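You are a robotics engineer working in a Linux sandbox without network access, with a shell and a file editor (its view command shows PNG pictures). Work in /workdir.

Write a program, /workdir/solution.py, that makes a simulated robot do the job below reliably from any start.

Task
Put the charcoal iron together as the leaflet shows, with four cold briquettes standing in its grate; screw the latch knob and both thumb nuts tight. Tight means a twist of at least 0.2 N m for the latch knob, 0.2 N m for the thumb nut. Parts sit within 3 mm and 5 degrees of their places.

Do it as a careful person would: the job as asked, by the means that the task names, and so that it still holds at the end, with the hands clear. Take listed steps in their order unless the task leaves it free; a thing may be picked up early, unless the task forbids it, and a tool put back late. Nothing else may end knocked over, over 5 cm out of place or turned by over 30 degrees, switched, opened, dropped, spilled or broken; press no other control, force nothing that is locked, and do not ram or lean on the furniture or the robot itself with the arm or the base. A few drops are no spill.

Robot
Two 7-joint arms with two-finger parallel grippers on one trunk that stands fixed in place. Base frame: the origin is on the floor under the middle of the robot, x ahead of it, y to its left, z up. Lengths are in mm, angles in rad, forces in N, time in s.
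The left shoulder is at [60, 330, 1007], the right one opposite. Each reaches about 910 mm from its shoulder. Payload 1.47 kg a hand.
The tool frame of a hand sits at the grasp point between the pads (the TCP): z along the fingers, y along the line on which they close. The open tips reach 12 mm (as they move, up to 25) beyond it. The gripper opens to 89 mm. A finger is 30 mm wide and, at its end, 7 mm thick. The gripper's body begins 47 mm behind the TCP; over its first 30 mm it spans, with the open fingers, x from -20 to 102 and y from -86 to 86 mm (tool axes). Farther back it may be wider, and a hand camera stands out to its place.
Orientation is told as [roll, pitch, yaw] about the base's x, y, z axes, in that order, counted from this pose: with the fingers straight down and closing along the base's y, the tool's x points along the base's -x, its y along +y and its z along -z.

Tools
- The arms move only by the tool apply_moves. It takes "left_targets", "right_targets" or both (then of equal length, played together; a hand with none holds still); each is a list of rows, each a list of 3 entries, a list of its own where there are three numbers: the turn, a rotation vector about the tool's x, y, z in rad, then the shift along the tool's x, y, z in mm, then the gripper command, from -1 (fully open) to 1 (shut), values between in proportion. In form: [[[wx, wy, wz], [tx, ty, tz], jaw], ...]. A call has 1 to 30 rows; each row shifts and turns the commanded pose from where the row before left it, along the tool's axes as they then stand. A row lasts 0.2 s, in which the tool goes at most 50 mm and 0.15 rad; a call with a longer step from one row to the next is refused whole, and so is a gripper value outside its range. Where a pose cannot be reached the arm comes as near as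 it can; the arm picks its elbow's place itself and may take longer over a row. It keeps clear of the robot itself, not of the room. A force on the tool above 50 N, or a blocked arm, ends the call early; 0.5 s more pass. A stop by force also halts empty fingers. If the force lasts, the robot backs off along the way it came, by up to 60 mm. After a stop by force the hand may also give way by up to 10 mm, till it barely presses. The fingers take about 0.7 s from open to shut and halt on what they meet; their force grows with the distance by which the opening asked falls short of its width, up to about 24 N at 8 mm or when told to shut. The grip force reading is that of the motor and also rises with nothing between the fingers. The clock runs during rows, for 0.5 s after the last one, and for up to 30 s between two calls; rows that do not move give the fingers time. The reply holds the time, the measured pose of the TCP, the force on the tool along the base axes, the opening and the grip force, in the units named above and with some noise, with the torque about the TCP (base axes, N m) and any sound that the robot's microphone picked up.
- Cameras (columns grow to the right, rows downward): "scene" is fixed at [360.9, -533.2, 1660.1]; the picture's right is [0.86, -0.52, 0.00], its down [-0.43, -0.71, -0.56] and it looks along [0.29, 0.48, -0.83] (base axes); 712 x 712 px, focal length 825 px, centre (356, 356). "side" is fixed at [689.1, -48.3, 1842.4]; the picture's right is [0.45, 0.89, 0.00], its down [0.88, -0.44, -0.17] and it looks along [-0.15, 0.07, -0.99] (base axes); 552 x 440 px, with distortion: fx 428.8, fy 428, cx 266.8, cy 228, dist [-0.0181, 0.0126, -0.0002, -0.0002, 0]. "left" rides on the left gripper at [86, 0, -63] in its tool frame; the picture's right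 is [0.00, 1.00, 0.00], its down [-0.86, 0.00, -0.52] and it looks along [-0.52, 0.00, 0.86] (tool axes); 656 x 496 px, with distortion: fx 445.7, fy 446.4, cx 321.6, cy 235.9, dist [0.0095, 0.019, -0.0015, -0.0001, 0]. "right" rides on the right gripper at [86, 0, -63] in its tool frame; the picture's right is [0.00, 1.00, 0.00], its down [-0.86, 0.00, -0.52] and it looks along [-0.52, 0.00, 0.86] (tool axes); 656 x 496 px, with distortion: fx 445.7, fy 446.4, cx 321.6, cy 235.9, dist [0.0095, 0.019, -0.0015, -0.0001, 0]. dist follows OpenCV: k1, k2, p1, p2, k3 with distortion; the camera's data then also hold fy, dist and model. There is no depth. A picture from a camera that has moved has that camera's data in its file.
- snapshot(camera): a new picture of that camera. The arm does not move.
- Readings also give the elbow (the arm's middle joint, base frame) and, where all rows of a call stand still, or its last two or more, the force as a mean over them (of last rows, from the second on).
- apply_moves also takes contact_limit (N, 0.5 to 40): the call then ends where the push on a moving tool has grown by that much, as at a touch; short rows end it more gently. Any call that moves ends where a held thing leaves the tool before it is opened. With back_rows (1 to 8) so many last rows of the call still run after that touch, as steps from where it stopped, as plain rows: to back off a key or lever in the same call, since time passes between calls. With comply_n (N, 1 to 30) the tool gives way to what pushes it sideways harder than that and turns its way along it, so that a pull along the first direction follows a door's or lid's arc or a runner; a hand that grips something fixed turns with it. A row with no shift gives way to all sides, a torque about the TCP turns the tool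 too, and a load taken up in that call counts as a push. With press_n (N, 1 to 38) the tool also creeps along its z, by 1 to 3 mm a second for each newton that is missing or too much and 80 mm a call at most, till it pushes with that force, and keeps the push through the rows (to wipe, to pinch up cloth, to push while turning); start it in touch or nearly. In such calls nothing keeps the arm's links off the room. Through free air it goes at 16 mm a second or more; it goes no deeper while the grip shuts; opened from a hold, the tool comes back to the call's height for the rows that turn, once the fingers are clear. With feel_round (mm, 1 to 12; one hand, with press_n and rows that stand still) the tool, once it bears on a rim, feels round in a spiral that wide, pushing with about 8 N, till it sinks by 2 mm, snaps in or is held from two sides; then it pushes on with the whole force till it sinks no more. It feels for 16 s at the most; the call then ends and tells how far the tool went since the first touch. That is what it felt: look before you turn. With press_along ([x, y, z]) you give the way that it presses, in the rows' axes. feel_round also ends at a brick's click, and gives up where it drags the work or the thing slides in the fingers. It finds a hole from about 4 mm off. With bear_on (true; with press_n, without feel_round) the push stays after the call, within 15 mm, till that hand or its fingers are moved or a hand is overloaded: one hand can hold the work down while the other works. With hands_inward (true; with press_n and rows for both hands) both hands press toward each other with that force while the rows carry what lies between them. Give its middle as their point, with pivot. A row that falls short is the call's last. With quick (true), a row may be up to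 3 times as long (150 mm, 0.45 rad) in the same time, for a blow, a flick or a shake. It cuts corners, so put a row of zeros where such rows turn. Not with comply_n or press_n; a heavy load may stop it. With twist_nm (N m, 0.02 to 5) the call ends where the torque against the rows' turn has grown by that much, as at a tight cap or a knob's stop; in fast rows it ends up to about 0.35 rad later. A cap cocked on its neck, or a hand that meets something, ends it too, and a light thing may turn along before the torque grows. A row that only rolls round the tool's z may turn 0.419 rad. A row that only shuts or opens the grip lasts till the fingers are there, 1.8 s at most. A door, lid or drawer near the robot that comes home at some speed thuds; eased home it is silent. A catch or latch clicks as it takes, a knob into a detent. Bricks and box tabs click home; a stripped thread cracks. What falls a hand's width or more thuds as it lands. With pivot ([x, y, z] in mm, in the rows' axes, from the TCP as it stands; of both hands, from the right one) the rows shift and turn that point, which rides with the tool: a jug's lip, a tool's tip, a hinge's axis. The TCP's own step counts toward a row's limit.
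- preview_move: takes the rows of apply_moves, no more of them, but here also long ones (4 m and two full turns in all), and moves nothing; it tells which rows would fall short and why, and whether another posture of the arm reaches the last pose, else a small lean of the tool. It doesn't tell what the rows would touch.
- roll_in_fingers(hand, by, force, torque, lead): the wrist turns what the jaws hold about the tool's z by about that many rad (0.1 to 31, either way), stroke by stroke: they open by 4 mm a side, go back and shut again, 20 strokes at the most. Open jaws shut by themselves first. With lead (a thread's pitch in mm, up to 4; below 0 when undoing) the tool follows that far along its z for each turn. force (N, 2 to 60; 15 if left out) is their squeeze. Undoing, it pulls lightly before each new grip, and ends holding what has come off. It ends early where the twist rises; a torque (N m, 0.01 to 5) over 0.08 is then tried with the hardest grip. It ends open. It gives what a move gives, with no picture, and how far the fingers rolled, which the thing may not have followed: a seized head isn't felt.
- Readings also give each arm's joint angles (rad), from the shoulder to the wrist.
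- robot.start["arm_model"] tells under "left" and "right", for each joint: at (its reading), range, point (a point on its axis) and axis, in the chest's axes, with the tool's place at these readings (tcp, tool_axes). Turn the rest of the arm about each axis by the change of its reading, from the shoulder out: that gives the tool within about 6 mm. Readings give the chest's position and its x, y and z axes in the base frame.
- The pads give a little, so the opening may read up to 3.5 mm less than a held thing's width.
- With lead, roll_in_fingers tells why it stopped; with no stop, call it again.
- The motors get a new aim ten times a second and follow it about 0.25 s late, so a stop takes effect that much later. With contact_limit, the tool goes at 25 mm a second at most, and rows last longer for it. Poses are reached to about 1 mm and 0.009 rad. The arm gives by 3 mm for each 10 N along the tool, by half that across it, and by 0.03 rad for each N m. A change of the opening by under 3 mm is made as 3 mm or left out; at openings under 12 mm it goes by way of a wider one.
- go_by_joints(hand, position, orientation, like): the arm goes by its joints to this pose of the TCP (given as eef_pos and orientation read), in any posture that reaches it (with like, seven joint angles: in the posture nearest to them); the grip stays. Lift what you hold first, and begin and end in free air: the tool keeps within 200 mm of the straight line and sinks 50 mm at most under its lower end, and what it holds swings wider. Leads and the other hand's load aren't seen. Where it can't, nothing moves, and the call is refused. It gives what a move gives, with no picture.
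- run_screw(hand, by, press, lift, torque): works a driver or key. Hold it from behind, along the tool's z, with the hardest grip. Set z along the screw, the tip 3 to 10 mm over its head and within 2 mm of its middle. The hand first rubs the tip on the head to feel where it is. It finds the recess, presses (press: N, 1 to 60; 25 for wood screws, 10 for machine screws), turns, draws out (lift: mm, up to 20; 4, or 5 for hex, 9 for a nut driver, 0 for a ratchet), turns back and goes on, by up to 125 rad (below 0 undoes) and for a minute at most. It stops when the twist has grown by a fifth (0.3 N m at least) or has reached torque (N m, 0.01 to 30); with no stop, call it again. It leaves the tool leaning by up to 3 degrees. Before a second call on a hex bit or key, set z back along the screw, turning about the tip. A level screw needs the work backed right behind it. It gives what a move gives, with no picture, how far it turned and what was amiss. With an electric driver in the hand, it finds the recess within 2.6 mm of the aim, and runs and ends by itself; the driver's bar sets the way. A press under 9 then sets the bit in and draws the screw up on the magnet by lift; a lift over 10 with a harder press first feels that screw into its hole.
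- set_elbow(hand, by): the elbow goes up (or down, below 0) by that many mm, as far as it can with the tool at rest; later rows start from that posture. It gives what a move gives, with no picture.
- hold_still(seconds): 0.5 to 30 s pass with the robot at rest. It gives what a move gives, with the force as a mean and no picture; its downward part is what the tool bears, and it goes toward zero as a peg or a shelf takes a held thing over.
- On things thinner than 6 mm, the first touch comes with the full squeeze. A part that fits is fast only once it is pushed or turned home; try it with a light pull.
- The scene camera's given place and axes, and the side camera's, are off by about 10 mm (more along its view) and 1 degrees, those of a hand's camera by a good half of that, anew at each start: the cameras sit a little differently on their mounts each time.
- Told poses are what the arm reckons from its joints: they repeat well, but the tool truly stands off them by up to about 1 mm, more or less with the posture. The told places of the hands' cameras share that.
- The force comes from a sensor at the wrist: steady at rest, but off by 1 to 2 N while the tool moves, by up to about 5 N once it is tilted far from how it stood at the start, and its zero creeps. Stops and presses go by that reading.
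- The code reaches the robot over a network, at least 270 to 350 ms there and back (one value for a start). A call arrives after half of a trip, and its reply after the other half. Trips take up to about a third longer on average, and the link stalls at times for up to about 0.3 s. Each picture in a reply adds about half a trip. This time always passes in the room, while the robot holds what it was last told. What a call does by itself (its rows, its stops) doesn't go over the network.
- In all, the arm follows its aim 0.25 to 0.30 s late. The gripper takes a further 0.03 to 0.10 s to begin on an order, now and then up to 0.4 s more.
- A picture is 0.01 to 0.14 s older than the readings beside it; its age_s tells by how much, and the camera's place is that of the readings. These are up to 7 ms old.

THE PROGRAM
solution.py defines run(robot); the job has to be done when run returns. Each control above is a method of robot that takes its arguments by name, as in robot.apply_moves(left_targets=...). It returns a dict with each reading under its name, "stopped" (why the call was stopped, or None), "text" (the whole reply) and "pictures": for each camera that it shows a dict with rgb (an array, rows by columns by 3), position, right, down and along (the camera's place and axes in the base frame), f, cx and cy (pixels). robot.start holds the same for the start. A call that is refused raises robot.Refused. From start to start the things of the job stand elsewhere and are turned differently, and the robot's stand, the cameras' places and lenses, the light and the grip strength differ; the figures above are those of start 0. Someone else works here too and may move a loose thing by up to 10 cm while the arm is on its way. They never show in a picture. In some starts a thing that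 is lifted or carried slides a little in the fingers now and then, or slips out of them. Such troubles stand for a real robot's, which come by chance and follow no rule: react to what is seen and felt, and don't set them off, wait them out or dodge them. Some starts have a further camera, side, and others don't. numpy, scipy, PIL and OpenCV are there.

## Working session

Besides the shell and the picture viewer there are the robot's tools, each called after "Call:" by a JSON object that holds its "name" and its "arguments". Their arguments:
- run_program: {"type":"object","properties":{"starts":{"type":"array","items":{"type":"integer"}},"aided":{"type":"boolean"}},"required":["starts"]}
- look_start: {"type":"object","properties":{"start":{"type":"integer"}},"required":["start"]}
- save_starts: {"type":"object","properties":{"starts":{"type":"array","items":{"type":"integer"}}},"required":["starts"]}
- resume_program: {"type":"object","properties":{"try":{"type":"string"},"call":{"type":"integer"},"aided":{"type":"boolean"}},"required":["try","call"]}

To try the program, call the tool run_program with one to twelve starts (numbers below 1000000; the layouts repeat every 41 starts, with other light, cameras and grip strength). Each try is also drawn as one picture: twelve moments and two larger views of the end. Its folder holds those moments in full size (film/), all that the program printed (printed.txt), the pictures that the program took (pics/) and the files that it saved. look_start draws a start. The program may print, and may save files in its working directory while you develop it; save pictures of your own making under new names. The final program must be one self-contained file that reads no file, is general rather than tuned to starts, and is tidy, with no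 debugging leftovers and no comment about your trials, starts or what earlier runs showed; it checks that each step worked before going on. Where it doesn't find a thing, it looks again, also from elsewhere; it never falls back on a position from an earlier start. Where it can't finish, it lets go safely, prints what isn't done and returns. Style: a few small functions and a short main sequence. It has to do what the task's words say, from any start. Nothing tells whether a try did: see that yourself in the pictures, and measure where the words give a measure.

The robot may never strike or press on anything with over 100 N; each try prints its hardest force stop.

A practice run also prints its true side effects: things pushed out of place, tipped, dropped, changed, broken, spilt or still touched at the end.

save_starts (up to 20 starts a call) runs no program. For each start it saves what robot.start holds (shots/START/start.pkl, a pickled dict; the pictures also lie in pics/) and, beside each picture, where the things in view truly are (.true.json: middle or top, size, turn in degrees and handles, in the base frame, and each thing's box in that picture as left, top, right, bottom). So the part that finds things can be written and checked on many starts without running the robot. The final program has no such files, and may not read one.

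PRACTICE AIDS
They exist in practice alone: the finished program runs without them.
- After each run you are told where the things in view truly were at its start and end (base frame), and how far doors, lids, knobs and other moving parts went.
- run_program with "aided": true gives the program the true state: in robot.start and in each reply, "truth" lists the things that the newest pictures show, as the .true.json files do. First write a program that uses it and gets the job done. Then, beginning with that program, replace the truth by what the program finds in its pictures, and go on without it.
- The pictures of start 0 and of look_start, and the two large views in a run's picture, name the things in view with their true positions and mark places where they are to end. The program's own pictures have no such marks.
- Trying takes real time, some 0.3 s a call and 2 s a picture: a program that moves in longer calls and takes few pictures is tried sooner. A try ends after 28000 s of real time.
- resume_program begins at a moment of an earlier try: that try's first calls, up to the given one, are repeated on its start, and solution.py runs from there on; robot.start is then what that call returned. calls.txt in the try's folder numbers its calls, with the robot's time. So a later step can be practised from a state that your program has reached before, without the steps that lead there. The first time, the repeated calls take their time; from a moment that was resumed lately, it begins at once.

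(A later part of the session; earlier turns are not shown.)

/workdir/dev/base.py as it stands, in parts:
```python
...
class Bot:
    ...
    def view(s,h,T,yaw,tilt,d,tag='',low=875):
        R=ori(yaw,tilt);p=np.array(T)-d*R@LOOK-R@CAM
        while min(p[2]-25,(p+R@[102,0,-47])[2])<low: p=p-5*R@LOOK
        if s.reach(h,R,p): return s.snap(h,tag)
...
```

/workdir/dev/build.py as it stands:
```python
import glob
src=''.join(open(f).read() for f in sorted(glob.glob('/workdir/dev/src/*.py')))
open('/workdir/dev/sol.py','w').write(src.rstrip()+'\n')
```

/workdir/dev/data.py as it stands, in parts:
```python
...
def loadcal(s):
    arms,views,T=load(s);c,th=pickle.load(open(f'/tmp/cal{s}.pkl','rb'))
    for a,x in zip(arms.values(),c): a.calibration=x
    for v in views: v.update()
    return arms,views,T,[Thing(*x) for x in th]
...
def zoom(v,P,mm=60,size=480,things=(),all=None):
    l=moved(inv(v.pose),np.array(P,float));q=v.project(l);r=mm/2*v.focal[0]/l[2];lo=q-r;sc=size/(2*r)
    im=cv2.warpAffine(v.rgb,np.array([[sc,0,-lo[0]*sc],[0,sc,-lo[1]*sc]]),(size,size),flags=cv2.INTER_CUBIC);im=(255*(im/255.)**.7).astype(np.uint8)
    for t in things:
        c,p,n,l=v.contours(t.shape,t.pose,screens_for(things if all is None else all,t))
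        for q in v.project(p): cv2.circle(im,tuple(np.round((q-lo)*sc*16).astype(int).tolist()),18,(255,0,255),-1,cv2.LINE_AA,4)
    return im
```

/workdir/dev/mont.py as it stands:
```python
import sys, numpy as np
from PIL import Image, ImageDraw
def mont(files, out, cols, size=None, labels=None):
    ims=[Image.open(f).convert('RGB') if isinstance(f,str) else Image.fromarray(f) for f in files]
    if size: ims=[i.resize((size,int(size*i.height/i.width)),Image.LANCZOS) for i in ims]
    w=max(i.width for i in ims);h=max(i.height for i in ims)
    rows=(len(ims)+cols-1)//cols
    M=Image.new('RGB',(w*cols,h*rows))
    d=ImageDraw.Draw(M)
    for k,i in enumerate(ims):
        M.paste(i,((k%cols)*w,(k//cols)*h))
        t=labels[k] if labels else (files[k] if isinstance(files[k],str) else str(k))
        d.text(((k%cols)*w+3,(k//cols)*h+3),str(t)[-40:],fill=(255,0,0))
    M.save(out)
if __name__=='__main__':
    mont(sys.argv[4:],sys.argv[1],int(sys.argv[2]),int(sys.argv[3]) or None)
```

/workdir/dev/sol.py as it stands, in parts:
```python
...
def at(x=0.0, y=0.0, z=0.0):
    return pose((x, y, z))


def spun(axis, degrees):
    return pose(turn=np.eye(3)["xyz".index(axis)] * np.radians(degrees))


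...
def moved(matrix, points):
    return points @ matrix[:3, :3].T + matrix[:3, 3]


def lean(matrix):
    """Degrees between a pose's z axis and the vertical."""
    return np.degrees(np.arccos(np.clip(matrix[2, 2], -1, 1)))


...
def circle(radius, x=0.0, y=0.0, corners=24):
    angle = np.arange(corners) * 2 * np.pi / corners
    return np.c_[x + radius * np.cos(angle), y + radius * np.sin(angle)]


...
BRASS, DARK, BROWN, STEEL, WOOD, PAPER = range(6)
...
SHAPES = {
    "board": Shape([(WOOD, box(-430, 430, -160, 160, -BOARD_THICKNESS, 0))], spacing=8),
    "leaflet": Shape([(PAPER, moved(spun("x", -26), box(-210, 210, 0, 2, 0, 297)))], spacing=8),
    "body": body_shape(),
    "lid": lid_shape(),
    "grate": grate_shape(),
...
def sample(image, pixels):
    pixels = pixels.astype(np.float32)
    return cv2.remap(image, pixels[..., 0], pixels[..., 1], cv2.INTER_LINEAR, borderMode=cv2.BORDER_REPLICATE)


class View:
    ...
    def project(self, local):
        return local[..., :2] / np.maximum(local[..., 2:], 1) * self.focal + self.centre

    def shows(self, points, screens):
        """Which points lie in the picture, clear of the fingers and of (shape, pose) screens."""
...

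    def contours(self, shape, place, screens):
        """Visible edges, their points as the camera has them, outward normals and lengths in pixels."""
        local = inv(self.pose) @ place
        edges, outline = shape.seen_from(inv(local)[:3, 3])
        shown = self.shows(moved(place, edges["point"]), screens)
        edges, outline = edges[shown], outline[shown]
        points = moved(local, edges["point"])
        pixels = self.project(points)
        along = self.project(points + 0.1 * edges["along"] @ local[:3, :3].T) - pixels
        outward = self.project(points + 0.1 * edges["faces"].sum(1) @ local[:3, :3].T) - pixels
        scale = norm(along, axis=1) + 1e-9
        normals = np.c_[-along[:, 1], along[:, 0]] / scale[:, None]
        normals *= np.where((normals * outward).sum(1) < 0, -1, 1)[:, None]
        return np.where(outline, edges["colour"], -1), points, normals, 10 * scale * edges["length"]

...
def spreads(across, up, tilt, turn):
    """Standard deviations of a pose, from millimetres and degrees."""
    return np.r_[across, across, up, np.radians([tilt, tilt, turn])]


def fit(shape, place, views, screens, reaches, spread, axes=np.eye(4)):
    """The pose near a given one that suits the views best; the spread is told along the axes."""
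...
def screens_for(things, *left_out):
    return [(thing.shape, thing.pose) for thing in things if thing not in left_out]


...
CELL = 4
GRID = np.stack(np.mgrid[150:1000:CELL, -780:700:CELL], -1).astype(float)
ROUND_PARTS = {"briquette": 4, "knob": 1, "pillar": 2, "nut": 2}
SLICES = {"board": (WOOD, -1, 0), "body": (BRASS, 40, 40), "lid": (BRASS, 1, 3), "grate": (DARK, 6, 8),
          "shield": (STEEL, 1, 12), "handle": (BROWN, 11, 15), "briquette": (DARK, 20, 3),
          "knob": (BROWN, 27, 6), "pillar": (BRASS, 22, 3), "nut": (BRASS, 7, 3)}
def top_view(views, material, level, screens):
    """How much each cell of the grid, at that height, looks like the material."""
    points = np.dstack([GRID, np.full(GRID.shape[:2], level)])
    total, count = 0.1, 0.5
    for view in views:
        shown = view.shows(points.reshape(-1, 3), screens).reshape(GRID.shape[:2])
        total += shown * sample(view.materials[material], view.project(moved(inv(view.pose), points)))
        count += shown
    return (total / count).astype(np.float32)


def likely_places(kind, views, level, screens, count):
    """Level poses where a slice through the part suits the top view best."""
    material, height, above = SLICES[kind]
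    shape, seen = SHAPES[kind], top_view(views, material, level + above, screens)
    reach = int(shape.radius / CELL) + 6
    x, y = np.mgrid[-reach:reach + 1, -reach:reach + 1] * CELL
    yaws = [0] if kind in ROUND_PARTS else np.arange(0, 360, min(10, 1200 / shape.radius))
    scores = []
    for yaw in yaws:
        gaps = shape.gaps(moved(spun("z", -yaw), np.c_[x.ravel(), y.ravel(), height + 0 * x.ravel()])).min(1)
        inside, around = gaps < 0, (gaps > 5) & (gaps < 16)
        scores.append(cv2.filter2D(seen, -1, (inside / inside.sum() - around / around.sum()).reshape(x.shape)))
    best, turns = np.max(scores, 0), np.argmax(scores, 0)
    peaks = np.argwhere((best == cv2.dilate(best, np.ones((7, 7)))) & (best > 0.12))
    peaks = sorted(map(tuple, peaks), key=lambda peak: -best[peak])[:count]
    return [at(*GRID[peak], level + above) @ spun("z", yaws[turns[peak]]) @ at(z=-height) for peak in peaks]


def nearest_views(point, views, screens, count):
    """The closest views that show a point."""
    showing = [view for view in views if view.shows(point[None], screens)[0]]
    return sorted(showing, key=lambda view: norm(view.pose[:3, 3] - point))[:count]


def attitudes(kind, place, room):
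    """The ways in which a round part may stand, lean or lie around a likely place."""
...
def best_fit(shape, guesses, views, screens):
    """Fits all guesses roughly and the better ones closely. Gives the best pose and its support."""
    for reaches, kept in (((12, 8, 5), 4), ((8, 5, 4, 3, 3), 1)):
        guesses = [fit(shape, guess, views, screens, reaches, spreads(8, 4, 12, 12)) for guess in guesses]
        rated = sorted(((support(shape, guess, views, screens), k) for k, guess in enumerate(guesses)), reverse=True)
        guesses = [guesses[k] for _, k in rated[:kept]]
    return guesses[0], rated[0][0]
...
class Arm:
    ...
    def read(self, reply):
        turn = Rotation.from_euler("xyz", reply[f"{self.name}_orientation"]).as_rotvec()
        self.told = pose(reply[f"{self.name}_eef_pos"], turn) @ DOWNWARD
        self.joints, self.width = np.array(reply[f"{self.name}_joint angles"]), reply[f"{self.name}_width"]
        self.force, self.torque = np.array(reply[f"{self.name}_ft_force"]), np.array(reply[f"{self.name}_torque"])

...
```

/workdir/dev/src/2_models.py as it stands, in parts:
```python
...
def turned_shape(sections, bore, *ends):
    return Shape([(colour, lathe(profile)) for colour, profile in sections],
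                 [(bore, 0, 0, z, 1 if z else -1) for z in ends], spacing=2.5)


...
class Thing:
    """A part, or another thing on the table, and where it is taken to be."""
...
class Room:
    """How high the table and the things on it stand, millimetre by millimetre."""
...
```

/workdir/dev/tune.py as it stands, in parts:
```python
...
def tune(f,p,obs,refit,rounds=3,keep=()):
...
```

```bash
cd /workdir/dev && cat > rep.py <<'E'
def rep(f,*pairs):
    f='/workdir/dev/src/'+[x for x in sorted(__import__('os').listdir('/workdir/dev/src')) if x.startswith(str(f))][0]
    s=open(f).read()
    for a,b in zip(pairs[::2],pairs[1::2]):
        assert s.count(a)==1,(s.count(a),a)
        s=s.replace(a,b)
    open(f,'w').write(s)
    exec(open('/workdir/dev/build.py').read())
E
python3 - <<'E'
from rep import rep
rep(3,'''    def contours(self''','''    def uncovered(self, screens):
        """The pixels that show neither the fingers nor one of the screens."""
        mask = np.pad(np.ones(self.size[::-1] - 20, np.float32), 10)
        for shape, place in (self.fingers, *screens):
            for solid in shape.solids:
                points = moved(inv(self.pose) @ place, solid)
                if points[:, 2].max() > 45:
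                    pixels = np.clip(self.project(points), -9000, 9000).astype(np.int32)
                    cv2.fillConvexPoly(mask, cv2.convexHull(pixels), 0)
        return cv2.erode(mask, np.ones((5, 5)))

    def contours(self''')
rep(4,'''        shown = view.shows(points.reshape(-1, 3), screens).reshape(GRID.shape[:2])
        total += shown * sample(view.materials[material], view.project(moved(inv(view.pose), points)))
        count += shown
''','''        pixels = view.project(moved(inv(view.pose), points))
        shown = sample(view.uncovered(screens), pixels)
        total, count = total + shown * sample(view.materials[material], pixels), count + shown
''','min(10, 1200 / shape.radius)','max(3, 450 / shape.radius)',
'(((12, 8, 5), 4), ((8, 5, 4, 3, 3), 1))','(((14, 10, 7), 4), ((12, 9, 7, 5, 4, 3, 3), 1))')
E
(python3 d1.py 1 2 4 5 7 9 > /tmp/a.txt 2>&1 &); python3 d1.py 13 17 19 21 26 30 | sed 's/board.*body/body/'; sleep 3; cat /tmp/a.txt| sed 's/board.*body/body/'
cat > d2.py <<'E'
import sys,time
from data import *
from mont import mont
for s in map(int,sys.argv[1:]):
    arms,views,T,th=loadcal(s);B=th[0].pose;room=Room(B[2,3]-12,th[:1]);sc=screens_for(th[1:]);t0=time.time()
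    for k,n in ROUND_PARTS.items():
        out=[];hit=set()
        for g in likely_places(k,views,B[2,3],sc,n+4):
            c=(g@at(z=SLICES[k][1]))[:3,3];vs=nearest_views(c+(0,0,5),views,sc,4)
            if len(vs)<2: out.append('[noview]');continue
            P,q=best_fit(SHAPES[k],list(attitudes(k,g,room)),vs,sc);m=moved(P,SHAPES[k].middle)
            t=min(T,key=lambda t:norm(t['centre']-m));d=norm(t['centre']-m)
            if t['kind']==k and d<6: hit.add(id(t));out.append(f"{q:.2f}:{d:.1f}/{lean(P):.0f}~{t['tilt']}v{len(vs)}")
            else: out.append(f"({q:.2f}{t['kind'][0] if d<30 else ''})")
        print(s,k,' '.join(out),'MISS' if len(hit)<n else '')
    print(round(time.time()-t0))
E
(python3 d2.py 1 2 4 5 7 9 > /tmp/a.txt 2>&1 &); python3 d2.py 13 17 19 21 26 30; sleep 10; cat /tmp/a.txt
```

```text
13 26 body[-2.  4.  1.]0[0.28, 0.18, 0.1] lid[-2. -1. -2.]-0[0.61, 0.18, 0.2] grate[-1. -0. -2.]-0[0.64, 0.11, 0.1] shield[-2.  1. -0.]0[0.79, 0.36, 0.5] handle[-1.  0. -1.]0[0.77, 0.18, 0.26]
17 23 body[-2.  0.  0.]0[0.47, 0.13, 0.14] lid[-1. -0. -0.]-0[0.56, 0.13, 0.18] grate[-2. -1. -1.]-0[0.61, 0.14, 0.16] shield[-1.  0.  1.]0[0.83, 0.48, 0.41] handle[-1.  0.  0.]0[0.74, 0.12, 0.1]
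19 26 body[-2.  3.  0.]-1[0.32, 0.15, 0.06] lid[-1. -1. -1.]-0[0.64, 0.21, 0.17] grate[-1. -0. -1.]0[0.64, 0.09, 0.07] shield[-1.  1. -0.]0[0.81, 0.49, 0.51] handle[-0.  0. -0.]-0[0.78, 0.13, 0.25]
21 25 body[-1.  2. -0.]0[0.66, 0.12, 0.1] lid[-0.  1.  1.]0[0.58, 0.14, 0.17] grate[-1.  1. -1.]0[0.69, 0.18] shield[-0.  1.  0.]0[0.87, 0.36, 0.44] handle[-0.  1. -0.]0[0.82, 0.3, 0.08]
26 26 body[0. 1. 0.]0[0.71, 0.08, 0.2] lid[ 0. -0.  1.]-0[0.65, 0.18, 0.16] grate[ 0.  0. -0.]0[0.7] shield[0. 1. 1.]0[0.88, 0.38, 0.53] handle[ 1.  1. -0.]0[0.86, 0.29, 0.2]
30 24 body[-1.  1.  1.]0[0.55, 0.05, 0.1] lid[0. 0. 0.]0[0.62, 0.17, 0.13] grate[-1.  1. -0.]0[0.58] shield[0. 2. 1.]0[0.84, 0.54, 0.48] handle[ 0.  2. -0.]1[0.77, 0.28, 0.18]
1 26 body[-1.  1.  0.]0[0.68, 0.09, 0.07] lid[-0. -0.  1.]0[0.55, 0.15, 0.18] grate[-1.  0. -0.]0[0.64, 0.21, 0.07] shield[0. 1. 1.]0[0.84, 0.42, 0.43] handle[ 1.  1. -0.]0[0.81, 0.26, 0.11]
2 25 body[-1.  2.  1.]-0[0.31, 0.06, 0.03] lid[-1. -1. -1.]-0[0.63, 0.17, 0.13] grate[-1. -0. -1.]-0[0.69, 0.09] shield[-1. -0. -1.]0[0.85, 0.53, 0.5] handle[-1. -0. -1.]0[0.83, 0.26, 0.08]
4 26 body[-0. -1. -0.]-0[0.59, 0.09, 0.08] lid[-1. -1. -0.]-0[0.61, 0.15, 0.13] grate[ 1. -0. -1.]-1[0.61, 0.14, 0.18] shield[-1. -0.  1.]-0[0.79, 0.42, 0.33] handle[ 0. -0.  0.]-0[0.77, 0.42, 0.14]
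5 26 body[-0.  1. -0.]0[0.65, 0.1, 0.11] lid[ 0. -1.  0.]-0[0.64, 0.17, 0.18] grate[ 0. -2. -1.]0[0.51, 0.11] shield[0. 0. 0.]0[0.85, 0.54, 0.55] handle[ 1.  0. -0.]-0[0.79, 0.19, 0.18]
7 25 body[-0.  0.  0.]0[0.72, 0.1, 0.09] lid[ 0. -1.  1.]-0[0.66, 0.18, 0.14] grate[-1. -1. -0.]0[0.7, 0.06, 0.15] shield[-0. -0.  1.]0[0.91, 0.44, 0.5] handle[0. 0. 1.]-0[0.81, 0.12, 0.29]
9 22 body[-1. -1.  2.]1[0.4, 0.09, 0.11] lid[-1. -1.  0.]-0[0.59, 0.21, 0.11] grate[ 0. -0. -1.]0[0.71, 0.29] shield[-1. -0.  1.]-0[0.84, 0.53, 0.36] handle[-0. -0.  0.]-0[0.86, 0.29, 0.1]
13 briquette 0.52:1.5/1~0v4 0.51:1.4/1~0v4 0.48:1.2/0~0v4 [noview] (0.29) (0.35) [noview] (0.37) MISS
13 knob 0.55:2.6/90~90v4 (0.34) (0.34) (0.20) (0.21) 
13 pillar (0.26n) 0.60:1.4/0~0v4 (0.26n) 0.51:1.5/1~0v4 (0.25k) (0.27) 
13 nut 0.53:2.2/54~54v4 (0.31p) (0.30p) 0.56:1.4/58~57v4 (0.32k) [noview] 
9
17 briquette 0.53:1.7/1~0v4 0.55:0.4/2~0v4 0.53:1.0/1~0v4 0.48:1.8/1~0v4 (0.33) (0.38) [noview] (0.19) 
17 knob 0.62:0.6/87~90v4 (0.31) (0.29) (0.34) (0.24) 
17 pillar (0.25n) 0.65:1.3/1~0v4 0.60:1.7/0~0v4 (0.29n) (0.20k) [noview] 
17 nut 0.60:1.6/4~0v4 (0.34p) (0.36p) 0.55:0.9/58~55v4 [noview] (0.33k) 
10
19 briquette 0.62:0.6/1~0v4 0.58:0.6/1~0v4 (0.24b) [noview] (0.38) 0.49:0.6/1~0v4 (0.29) 0.47:5.3/99~68v4 
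19 knob 0.53:1.1/87~90v4 (0.34) (0.36) (0.30) (0.23) 
19 pillar (0.18n) 0.64:0.6/1~0v4 (0.32n) 0.61:0.5/1~0v4 (0.26k) (0.24) 
19 nut 0.57:0.7/4~0v4 0.65:1.2/7~0v4 (0.33p) (0.37p) (0.35k) [noview] 
9
21 briquette 0.59:0.8/1~0v4 0.64:0.8/1~0v4 0.62:0.6/0~0v4 (0.35b) 0.51:1.5/102~90v4 [noview] [noview] [noview] 
21 knob 0.62:1.2/90~90v4 (0.32) (0.24) (0.24) [noview] 
21 pillar (0.24n) (0.25n) 0.65:0.9/1~0v4 0.64:1.3/1~0v4 (0.20k) [noview] 
21 nut 0.71:0.5/5~0v4 0.66:0.9/4~0v4 (0.35p) (0.37p) [noview] (0.36) 
8
26 briquette 0.64:0.7/0~0v4 0.64:0.3/88~90v4 0.53:0.8/71~71v4 (0.27b) 0.64:0.2/92~90v4 (0.25) [noview] (0.31b) MISS
26 knob 0.62:0.6/91~90v4 (0.29) (0.27) (0.35) (0.23) 
26 pillar (0.21n) 0.70:1.3/0~0v4 (0.24n) 0.76:1.1/0~0v4 (0.29k) [noview] 
26 nut 0.69:0.4/1~0v4 0.67:0.4/2~0v4 (0.35p) (0.33p) (0.36k) [noview] 
9
30 briquette 0.53:1.1/1~0v4 0.53:1.3/2~0v4 (0.26b) 0.31:4.4/33~90v4 (0.25b) (0.33b) (0.42) (0.28) MISS
30 knob 0.62:0.9/87~90v4 (0.29) (0.22) (0.22) (0.31) 
30 pillar (0.31n) 0.62:0.9/93~90v4 (0.31n) 0.57:1.4/1~0v4 0.44:3.3/83~90v4 (0.31k) 
30 nut 0.65:1.4/6~0v4 (0.40p) 0.58:0.7/57~55v4 (0.30p) [noview] (0.33k) 
10
1 briquette 0.55:0.8/1~0v4 0.58:1.0/1~0v4 [noview] (0.21) 0.58:1.0/1~0v4 [noview] [noview] (0.19) MISS
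1 knob 0.72:0.9/88~90v4 (0.35) (0.30) (0.22) (0.32) 
1 pillar (0.19n) (0.22n) 0.69:0.9/1~0v4 (0.42p) (0.37p) [noview] MISS
1 nut 0.64:0.8/2~0v4 0.61:1.0/9~0v4 (0.35p) (0.32p) [noview] [noview] 
8
2 briquette 0.56:1.7/1~0v4 0.62:1.2/0~0v4 0.59:1.3/87~90v4 (0.35b) (0.22) (0.34) [noview] [noview] MISS
2 knob 0.69:1.5/88~90v4 (0.32) (0.21) (0.25) (0.21) 
2 pillar (0.25n) (0.22n) 0.63:1.0/1~0v4 (0.27k) 0.63:0.7/1~0v4 [noview] 
2 nut 0.71:1.3/6~0v4 0.63:0.4/7~0v4 (0.36p) (0.37p) [noview] [noview] 
9
4 briquette 0.58:0.5/2~0v4 0.54:0.4/1~0v4 0.39:3.7/12~0v4 0.54:0.7/2~0v4 [noview] [noview] [noview] [noview] 
4 knob 0.71:0.4/90~90v4 [noview] [noview] (0.18) (0.19) 
4 pillar (0.24n) (0.21n) 0.65:1.8/1~0v4 0.69:1.0/88~91v4 (0.28k) (0.24) 
4 nut 0.59:0.6/4~0v4 0.51:1.2/26~29v4 (0.34p) (0.36p) [noview] (0.21) 
7
5 briquette 0.54:0.5/1~0v4 0.55:0.7/2~0v4 0.59:0.6/1~0v4 0.28:3.3/14~0v4 (0.18) [noview] (0.24) [noview] 
5 knob 0.61:0.8/90~90v4 [noview] (0.33) (0.33) [noview] 
5 pillar (0.21n) (0.20n) 0.62:0.2/1~0v4 (0.26k) 0.60:1.5/0~0v4 (0.34) 
5 nut 0.63:0.5/2~0v4 0.67:1.1/5~0v4 (0.35p) (0.31p) (0.33k) (0.40) 
8
7 briquette 0.58:0.5/2~0v4 0.61:0.5/1~0v4 0.63:0.5/1~0v4 0.42:4.7/99~62v4 (0.32) (0.20) (0.35) [noview] 
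7 knob 0.68:0.8/89~90v4 (0.30) (0.30) (0.26) (0.14) 
7 pillar 0.72:1.2/1~0v4 0.77:0.5/0~0v4 (0.32n) (0.21n) [noview] (0.27k) 
7 nut (0.32p) 0.64:0.3/5~0v4 (0.30p) 0.48:1.0/69~59v4 [noview] [noview] 
8
9 briquette 0.56:0.5/1~0v4 0.59:0.1/1~0v4 0.56:0.6/1~0v4 (0.33b) (0.09) (0.20) [noview] (0.13) MISS
9 knob 0.62:1.0/89~90v4 (0.31) (0.23) (0.22) (0.17) 
9 pillar (0.21n) (0.25n) 0.64:1.0/0~0v4 0.65:0.3/1~0v4 (0.24k) [noview] 
9 nut 0.63:0.8/9~0v4 0.57:0.6/5~0v4 (0.35p) (0.32p) (0.35k) [noview] 
9
```

```bash
cd /workdir/dev && cat > d3.py <<'E'
import sys,time
from data import *
from mont import mont
ims=[]
for a in sys.argv[1:]:
    s,k=a.split(':');s=int(s)
    arms,views,T,th=loadcal(s);B=th[0].pose;sc=screens_for(th[1:]) if k in ROUND_PARTS else []
    m=top_view(views,SLICES[k][0],B[2,3]+SLICES[k][2],sc);im=cv2.resize(np.dstack([(255*m).astype(np.uint8)]*3),None,fx=2,fy=2)
    px=lambda p:(int((p[1]-GRID[0,0,1])/CELL*2+1),int((p[0]-GRID[0,0,0])/CELL*2+1))
    for t in T:
        if t['kind']==k: cv2.circle(im,px(t['centre']),16,(0,255,0),1)
    for g in likely_places(k,views,B[2,3],sc,8): cv2.circle(im,px(g[:3,3]),2,(255,0,0),-1)
    ims.append(im)
mont(ims,'/tmp/m.png',2,None,sys.argv[1:])
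E
python3 d3.py 13:briquette 26:briquette 30:briquette 1:briquette 2:briquette 9:briquette 1:pillar 13:body
```

```text
(no output)
```

View /tmp/m.png

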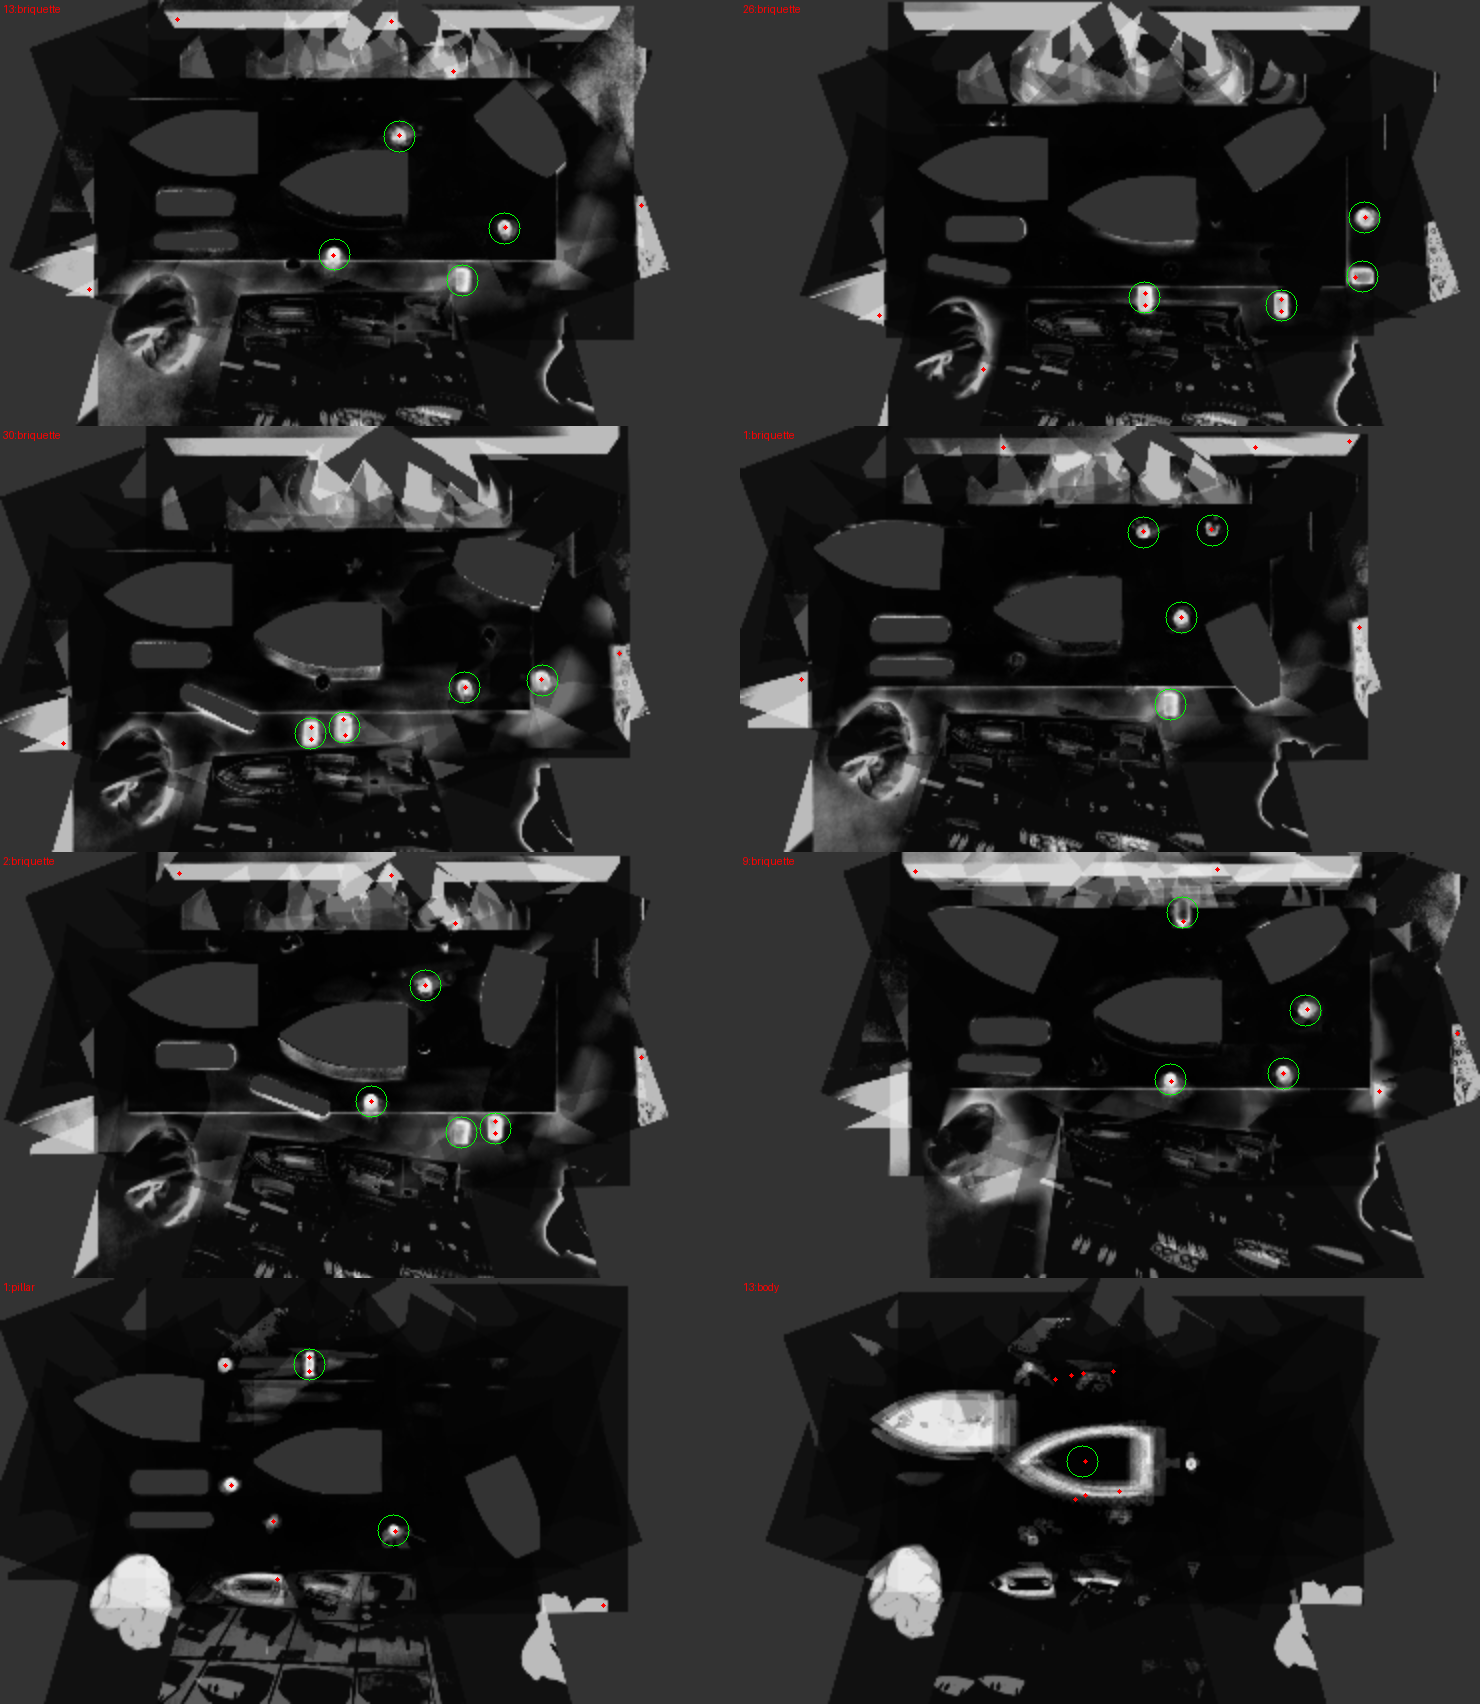

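```bash
cd /workdir/dev && python3 - <<'E'
from rep import rep
rep(4,'''    yaws = [0] if kind in ROUND_PARTS else np.arange(0, 360, max(3, 450 / shape.radius))
    scores = []
    for yaw in yaws:
        gaps = shape.gaps(moved(spun("z", -yaw), np.c_[x.ravel(), y.ravel(), height + 0 * x.ravel()])).min(1)
        inside, around = gaps < 0, (gaps > 5) & (gaps < 16)
        scores.append(cv2.filter2D(seen, -1, (inside / inside.sum() - around / around.sum()).reshape(x.shape)))
    best, turns = np.max(scores, 0), np.argmax(scores, 0)
''','''    turns = [spun("z", yaw) for yaw in np.arange(0, 360, max(3, 450 / shape.radius))]
    if kind in ROUND_PARTS:
        turns = [np.eye(4)] + [spun("z", yaw) @ spun("y", 90) for yaw in range(0, 180, 30)]
    turns, scores = [turn @ at(z=-height) for turn in turns], []
    for turn in turns:
        gaps = shape.gaps(moved(inv(turn), np.c_[x.ravel(), y.ravel(), 0 * x.ravel()]))[:, shape.colours == material].min(1)
        inside, around = gaps < 0, (gaps > 3) & (gaps < 13)
        scores.append(cv2.filter2D(seen, -1, (inside / inside.sum() - around / around.sum()).reshape(x.shape)))
    best, which = np.max(scores, 0), np.argmax(scores, 0)
''','''@ spun("z", yaws[turns[peak]]) @ at(z=-height) for peak''','''@ turns[which[peak]] for peak''','total, count = 0.1, 0.5','total, count = 0.1, 1.5')
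E
sed -i 's/n+4/n+6/' d2.py; cat > d4.py <<'E'
"collect fitted small parts for model tuning"
import sys
from data import *
from mont import mont
def smalls(s,D=None):
    arms,views,T,th=D or loadcal(s);B=th[0].pose;sc=screens_for(th[1:]);out=[]
    for t in T:
        k=t['kind']
        if k not in ROUND_PARTS: continue
        c=np.array(t['centre']);vs=nearest_views(c,views,sc,6);sh=SHAPES[k]
        G=[at(*c)@spun('z',y)@spun('y',t['tilt'])@at(*-sh.middle) for y in (range(0,360,30) if t['tilt'] else [0])]
        P,q=best_fit(sh,G,vs,sc);out.append((k,t,P,q,vs,sc))
    return out
if __name__=='__main__':
    ims=[];L=[]
    for s in (26,4):
        seen=set()
        for k,t,P,q,vs,sc in smalls(s):
            key=k,t['tilt']>45
            if key in seen or (s==4 and k in('briquette',)): continue
            seen.add(key)
            for v in vs[:3]: ims.append(zoom(v,moved(P,SHAPES[k].middle),60,310,[Thing(k,P)]));L.append(f'{k} {q:.2f} {lean(P):.0f}')
    mont(ims,'/tmp/m.png',6,None,L)
E
python3 d4.py
```

```text
(no output)
```

View /tmp/m.png

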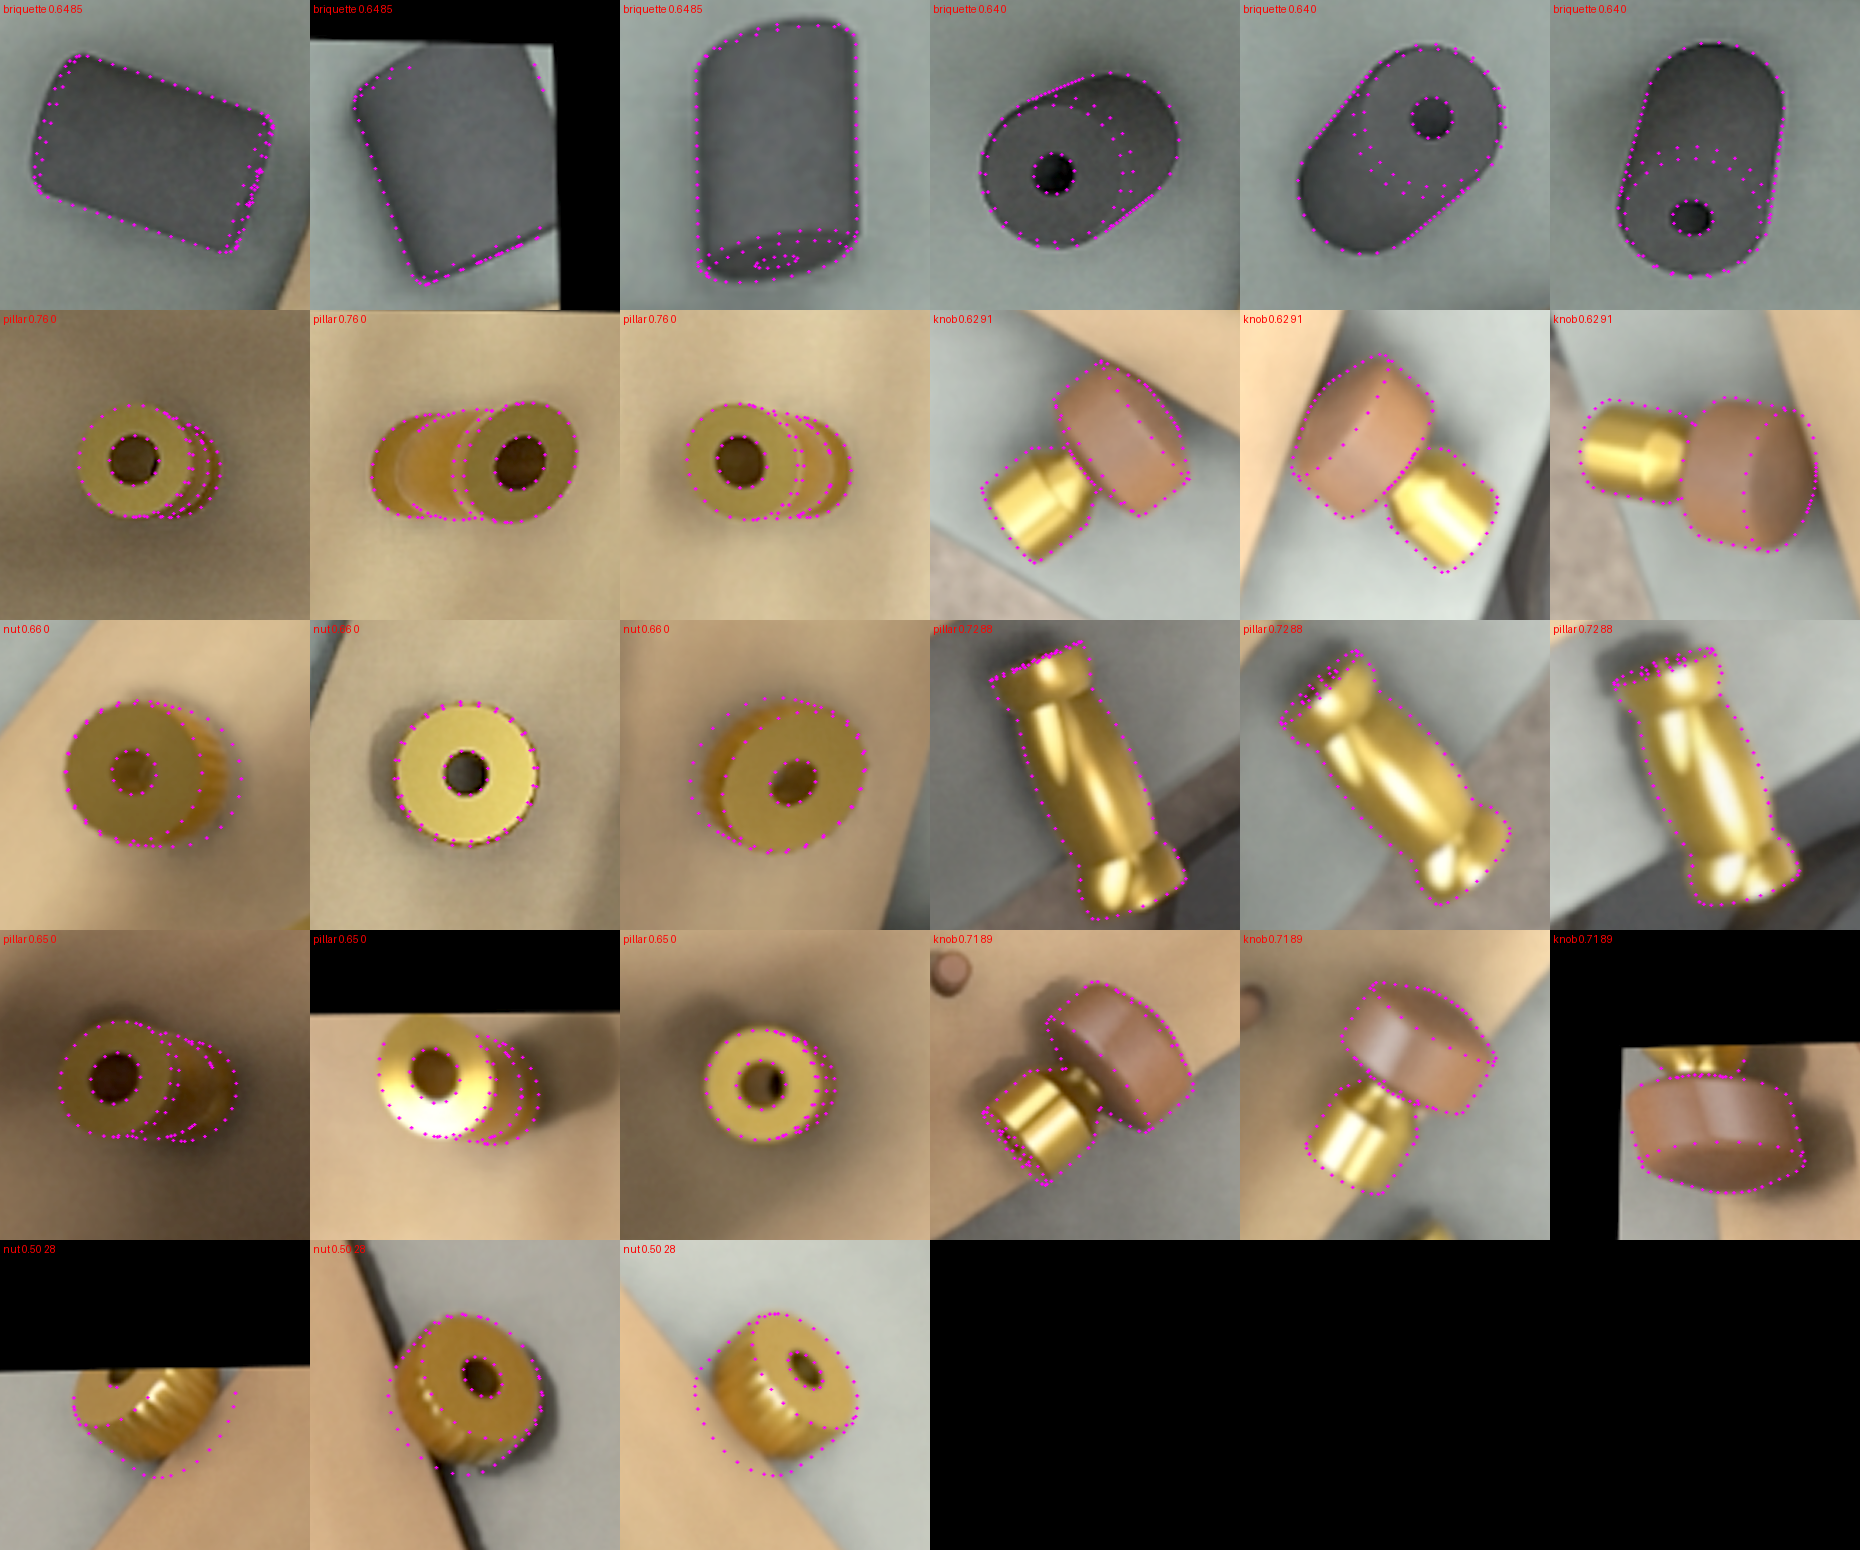

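```bash
cd /workdir/dev && python3 - <<'E'
from d4 import *
ims=[];L=[]
for s in (13,7,30):
    arms,views,T,th=loadcal(s);sc=screens_for(th[1:])
    for t in T:
        if t['kind']=='nut' and t['tilt']>40:
            c=np.array(t['centre'])
            for v in nearest_views(c,views,sc,6): ims.append(zoom(v,c,50,260));L.append(f"{s} {t['tilt']} {t['centre'][2]} {t['foot_top_z']}")
mont(ims,'/tmp/m.png',6,None,L)
E
```

```text
(no output)
```

View /tmp/m.png

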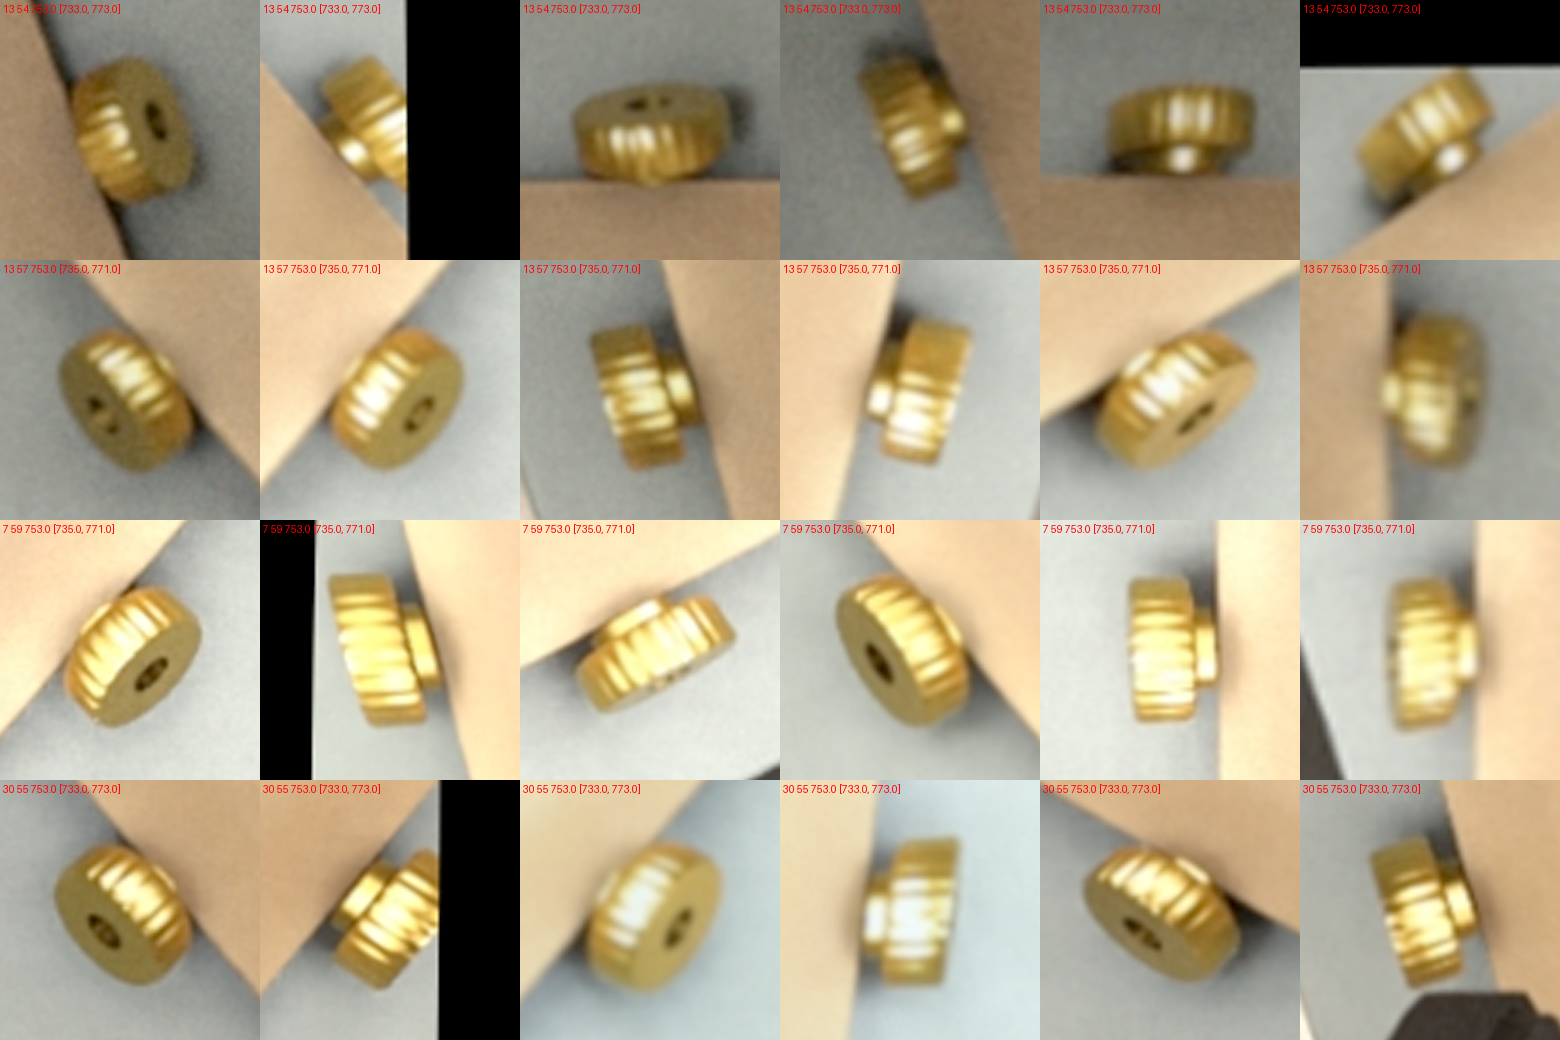

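```bash
cd /workdir/dev && python3 - <<'E'
from rep import rep
rep(2,'''[(BRASS, [(13, 0), (13.7, 0.8), (13.7, 13.2), (13, 14)])], 4.2, 0, 14)''','''[(BRASS, [(7.5, 0), (7.5, 4)]), (BRASS, [(13.7, 4), (13.7, 14)])], 4.2, 0, 14)''',
'''[(12.5, 0), (14, 1.5), (14, 38.5), (12.5, 40)]''','''[(12, 0), (13.4, 0.6), (14, 2), (14, 38), (13.4, 39.4), (12, 40)]''')
E
cat > tune2.py <<'E'
from tune import *
from d4 import smalls
M=dict(nut=(lambda p:turned_shape([(BRASS,[(p['b'],0),(p['b'],p['h0'])]),(BRASS,[(p['r'],p['h0']),(p['r'],p['h'])])],p['o'],0,p['h']),dict(b=7.5,h0=4,r=13.7,h=14,o=4.2)),
briquette=(lambda p:turned_shape([(DARK,[(p['r']-p['c'],0),(p['r']-.3*p['c'],.3*p['c']),(p['r'],p['c']),(p['r'],p['h']-p['c']),(p['r']-.3*p['c'],p['h']-.3*p['c']),(p['r']-p['c'],p['h'])])],p['o'],0,p['h']),dict(r=14,c=2,h=40,o=3.7)),
knob=(lambda p:turned_shape([(BRASS,[(p['a'],0),(p['a'],p['h1']),(p['n'],p['h2'])]),(BROWN,[(p['n'],p['h2']),(p['r'],p['h3']),(p['r'],p['h4']),(p['t'],p['h'])])],4.2,0),dict(a=8.9,h1=12,n=4.5,h2=18,r=14,h3=21.5,h4=33,t=5.5,h=37)),
pillar=(lambda p:turned_shape([(BRASS,[(p['a'],0),(p['a'],p['h1']),(p['n'],p['h2'])]),(BRASS,[(p['a'],p['h']),(p['a'],p['h']-p['h1']),(p['n'],p['h']-p['h2'])]),(BRASS,[(p['n'],p['h2']),(p['m'],15),(p['r'],22.5),(p['m'],30),(p['n'],p['h']-p['h2'])])],p['o'],0,p['h']),dict(a=9.9,h1=4.7,n=7.8,h2=7.5,m=9.3,r=10,h=45,o=4.4)))
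S=[]
for s in (4,7,26,30,13): S+=smalls(s)
for k in sys.argv[1:]:
    obs=[(P,vs,sc) for kk,t,P,q,vs,sc in S if kk==k and q>.45]
    print(k,[(t['tilt'],round(lean(P)),round(float(q),2),round(float(moved(P,SHAPES[k].middle)[2]-t['centre'][2]),1)) for kk,t,P,q,vs,sc in S if kk==k])
    tune(*M[k],obs,lambda sh,P,vs,sc:fit(sh,P,vs,sc,(4,3,3),spreads(2,2,3,3)))
E
(python3 tune2.py nut knob > /tmp/a.txt 2>&1 &); python3 tune2.py briquette pillar; sleep 5; cat /tmp/a.txt
```

```text
briquette [(0, 1, 0.65, -0.1), (0, 1, 0.71, -0.5), (0, 1, 0.69, 0.8), (0, 2, 0.68, -0.5), (0, 2, 0.69, -0.3), (0, 1, 0.73, 0.5), (0, 1, 0.72, 0.5), (62, 64, 0.71, 0.7), (90, 88, 0.74, -0.2), (71, 70, 0.56, -0.6), (90, 92, 0.75, -0.0), (0, 0, 0.75, 0.3), (0, 1, 0.63, 0.3), (0, 1, 0.67, -0.9), (90, 92, 0.57, -0.7), (90, 92, 0.53, -0.7), (0, 2, 0.65, -1.7), (90, 87, 0.56, -1.4), (0, 1, 0.55, -1.2), (0, 1, 0.57, -0.4)]
0.65 {'r': 13.8, 'c': 1.9, 'h': 40.1, 'o': 3.4}
0.66 {'r': 13.7, 'c': 1.9, 'h': 40.2, 'o': 3.4}
0.663 {'r': 13.7, 'c': 1.9, 'h': 40.3, 'o': 3.5}
pillar [(91, 88, 0.72, -0.5), (0, 0, 0.65, 0.9), (0, 0, 0.78, 0.4), (0, 1, 0.73, 1.1), (0, 0, 0.76, 1.0), (0, 0, 0.7, 1.1), (90, 92, 0.64, -0.4), (0, 0, 0.6, 0.4), (0, 0, 0.63, -0.6), (0, 1, 0.51, -0.2)]
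0.714 {'a': 9.9, 'h1': 2.3, 'n': 8.4, 'h2': 9.1, 'm': 8.1, 'r': 9.2, 'h': 44.9, 'o': 3.6}
0.727 {'a': 9.9, 'h1': 1.7, 'n': 8.4, 'h2': 8.8, 'm': 8.1, 'r': 9.2, 'h': 44.8, 'o': 3.8}
0.731 {'a': 9.9, 'h1': 1.1, 'n': 8.4, 'h2': 8.7, 'm': 8.1, 'r': 9.3, 'h': 44.6, 'o': 3.8}
nut [(29, 31, 0.65, 0.0), (0, 2, 0.64, 0.5), (59, 62, 0.72, 0.1), (0, 3, 0.63, 0.4), (0, 4, 0.65, 0.1), (0, 2, 0.67, 0.2), (0, 4, 0.65, -0.3), (55, 57, 0.69, -0.2), (54, 55, 0.61, -2.2), (57, 59, 0.63, -1.4)]
0.661 {'b': 6.8, 'h0': 4.8, 'r': 13.4, 'h': 13.9, 'o': 3.6}
0.682 {'b': 6.8, 'h0': 4.8, 'r': 13.3, 'h': 13.9, 'o': 3.7}
0.689 {'b': 6.9, 'h0': 4.7, 'r': 13.3, 'h': 14.0, 'o': 3.7}
knob [(90, 89, 0.71, -0.1), (90, 90, 0.68, 0.1), (90, 91, 0.62, -0.4), (90, 88, 0.62, 0.1), (90, 89, 0.5, -2.2)]
0.652 {'a': 8.2, 'h1': 11.8, 'n': 5.0, 'h2': 17.7, 'r': 13.8, 'h3': 21.0, 'h4': 33.0, 't': 5.2, 'h': 37.0}
0.678 {'a': 8.2, 'h1': 11.5, 'n': 5.1, 'h2': 18.0, 'r': 13.6, 'h3': 20.9, 'h4': 32.9, 't': 4.7, 'h': 36.9}
0.691 {'a': 8.3, 'h1': 11.3, 'n': 4.7, 'h2': 18.0, 'r': 13.6, 'h3': 20.8, 'h4': 32.8, 't': 4.4, 'h': 36.9}
```

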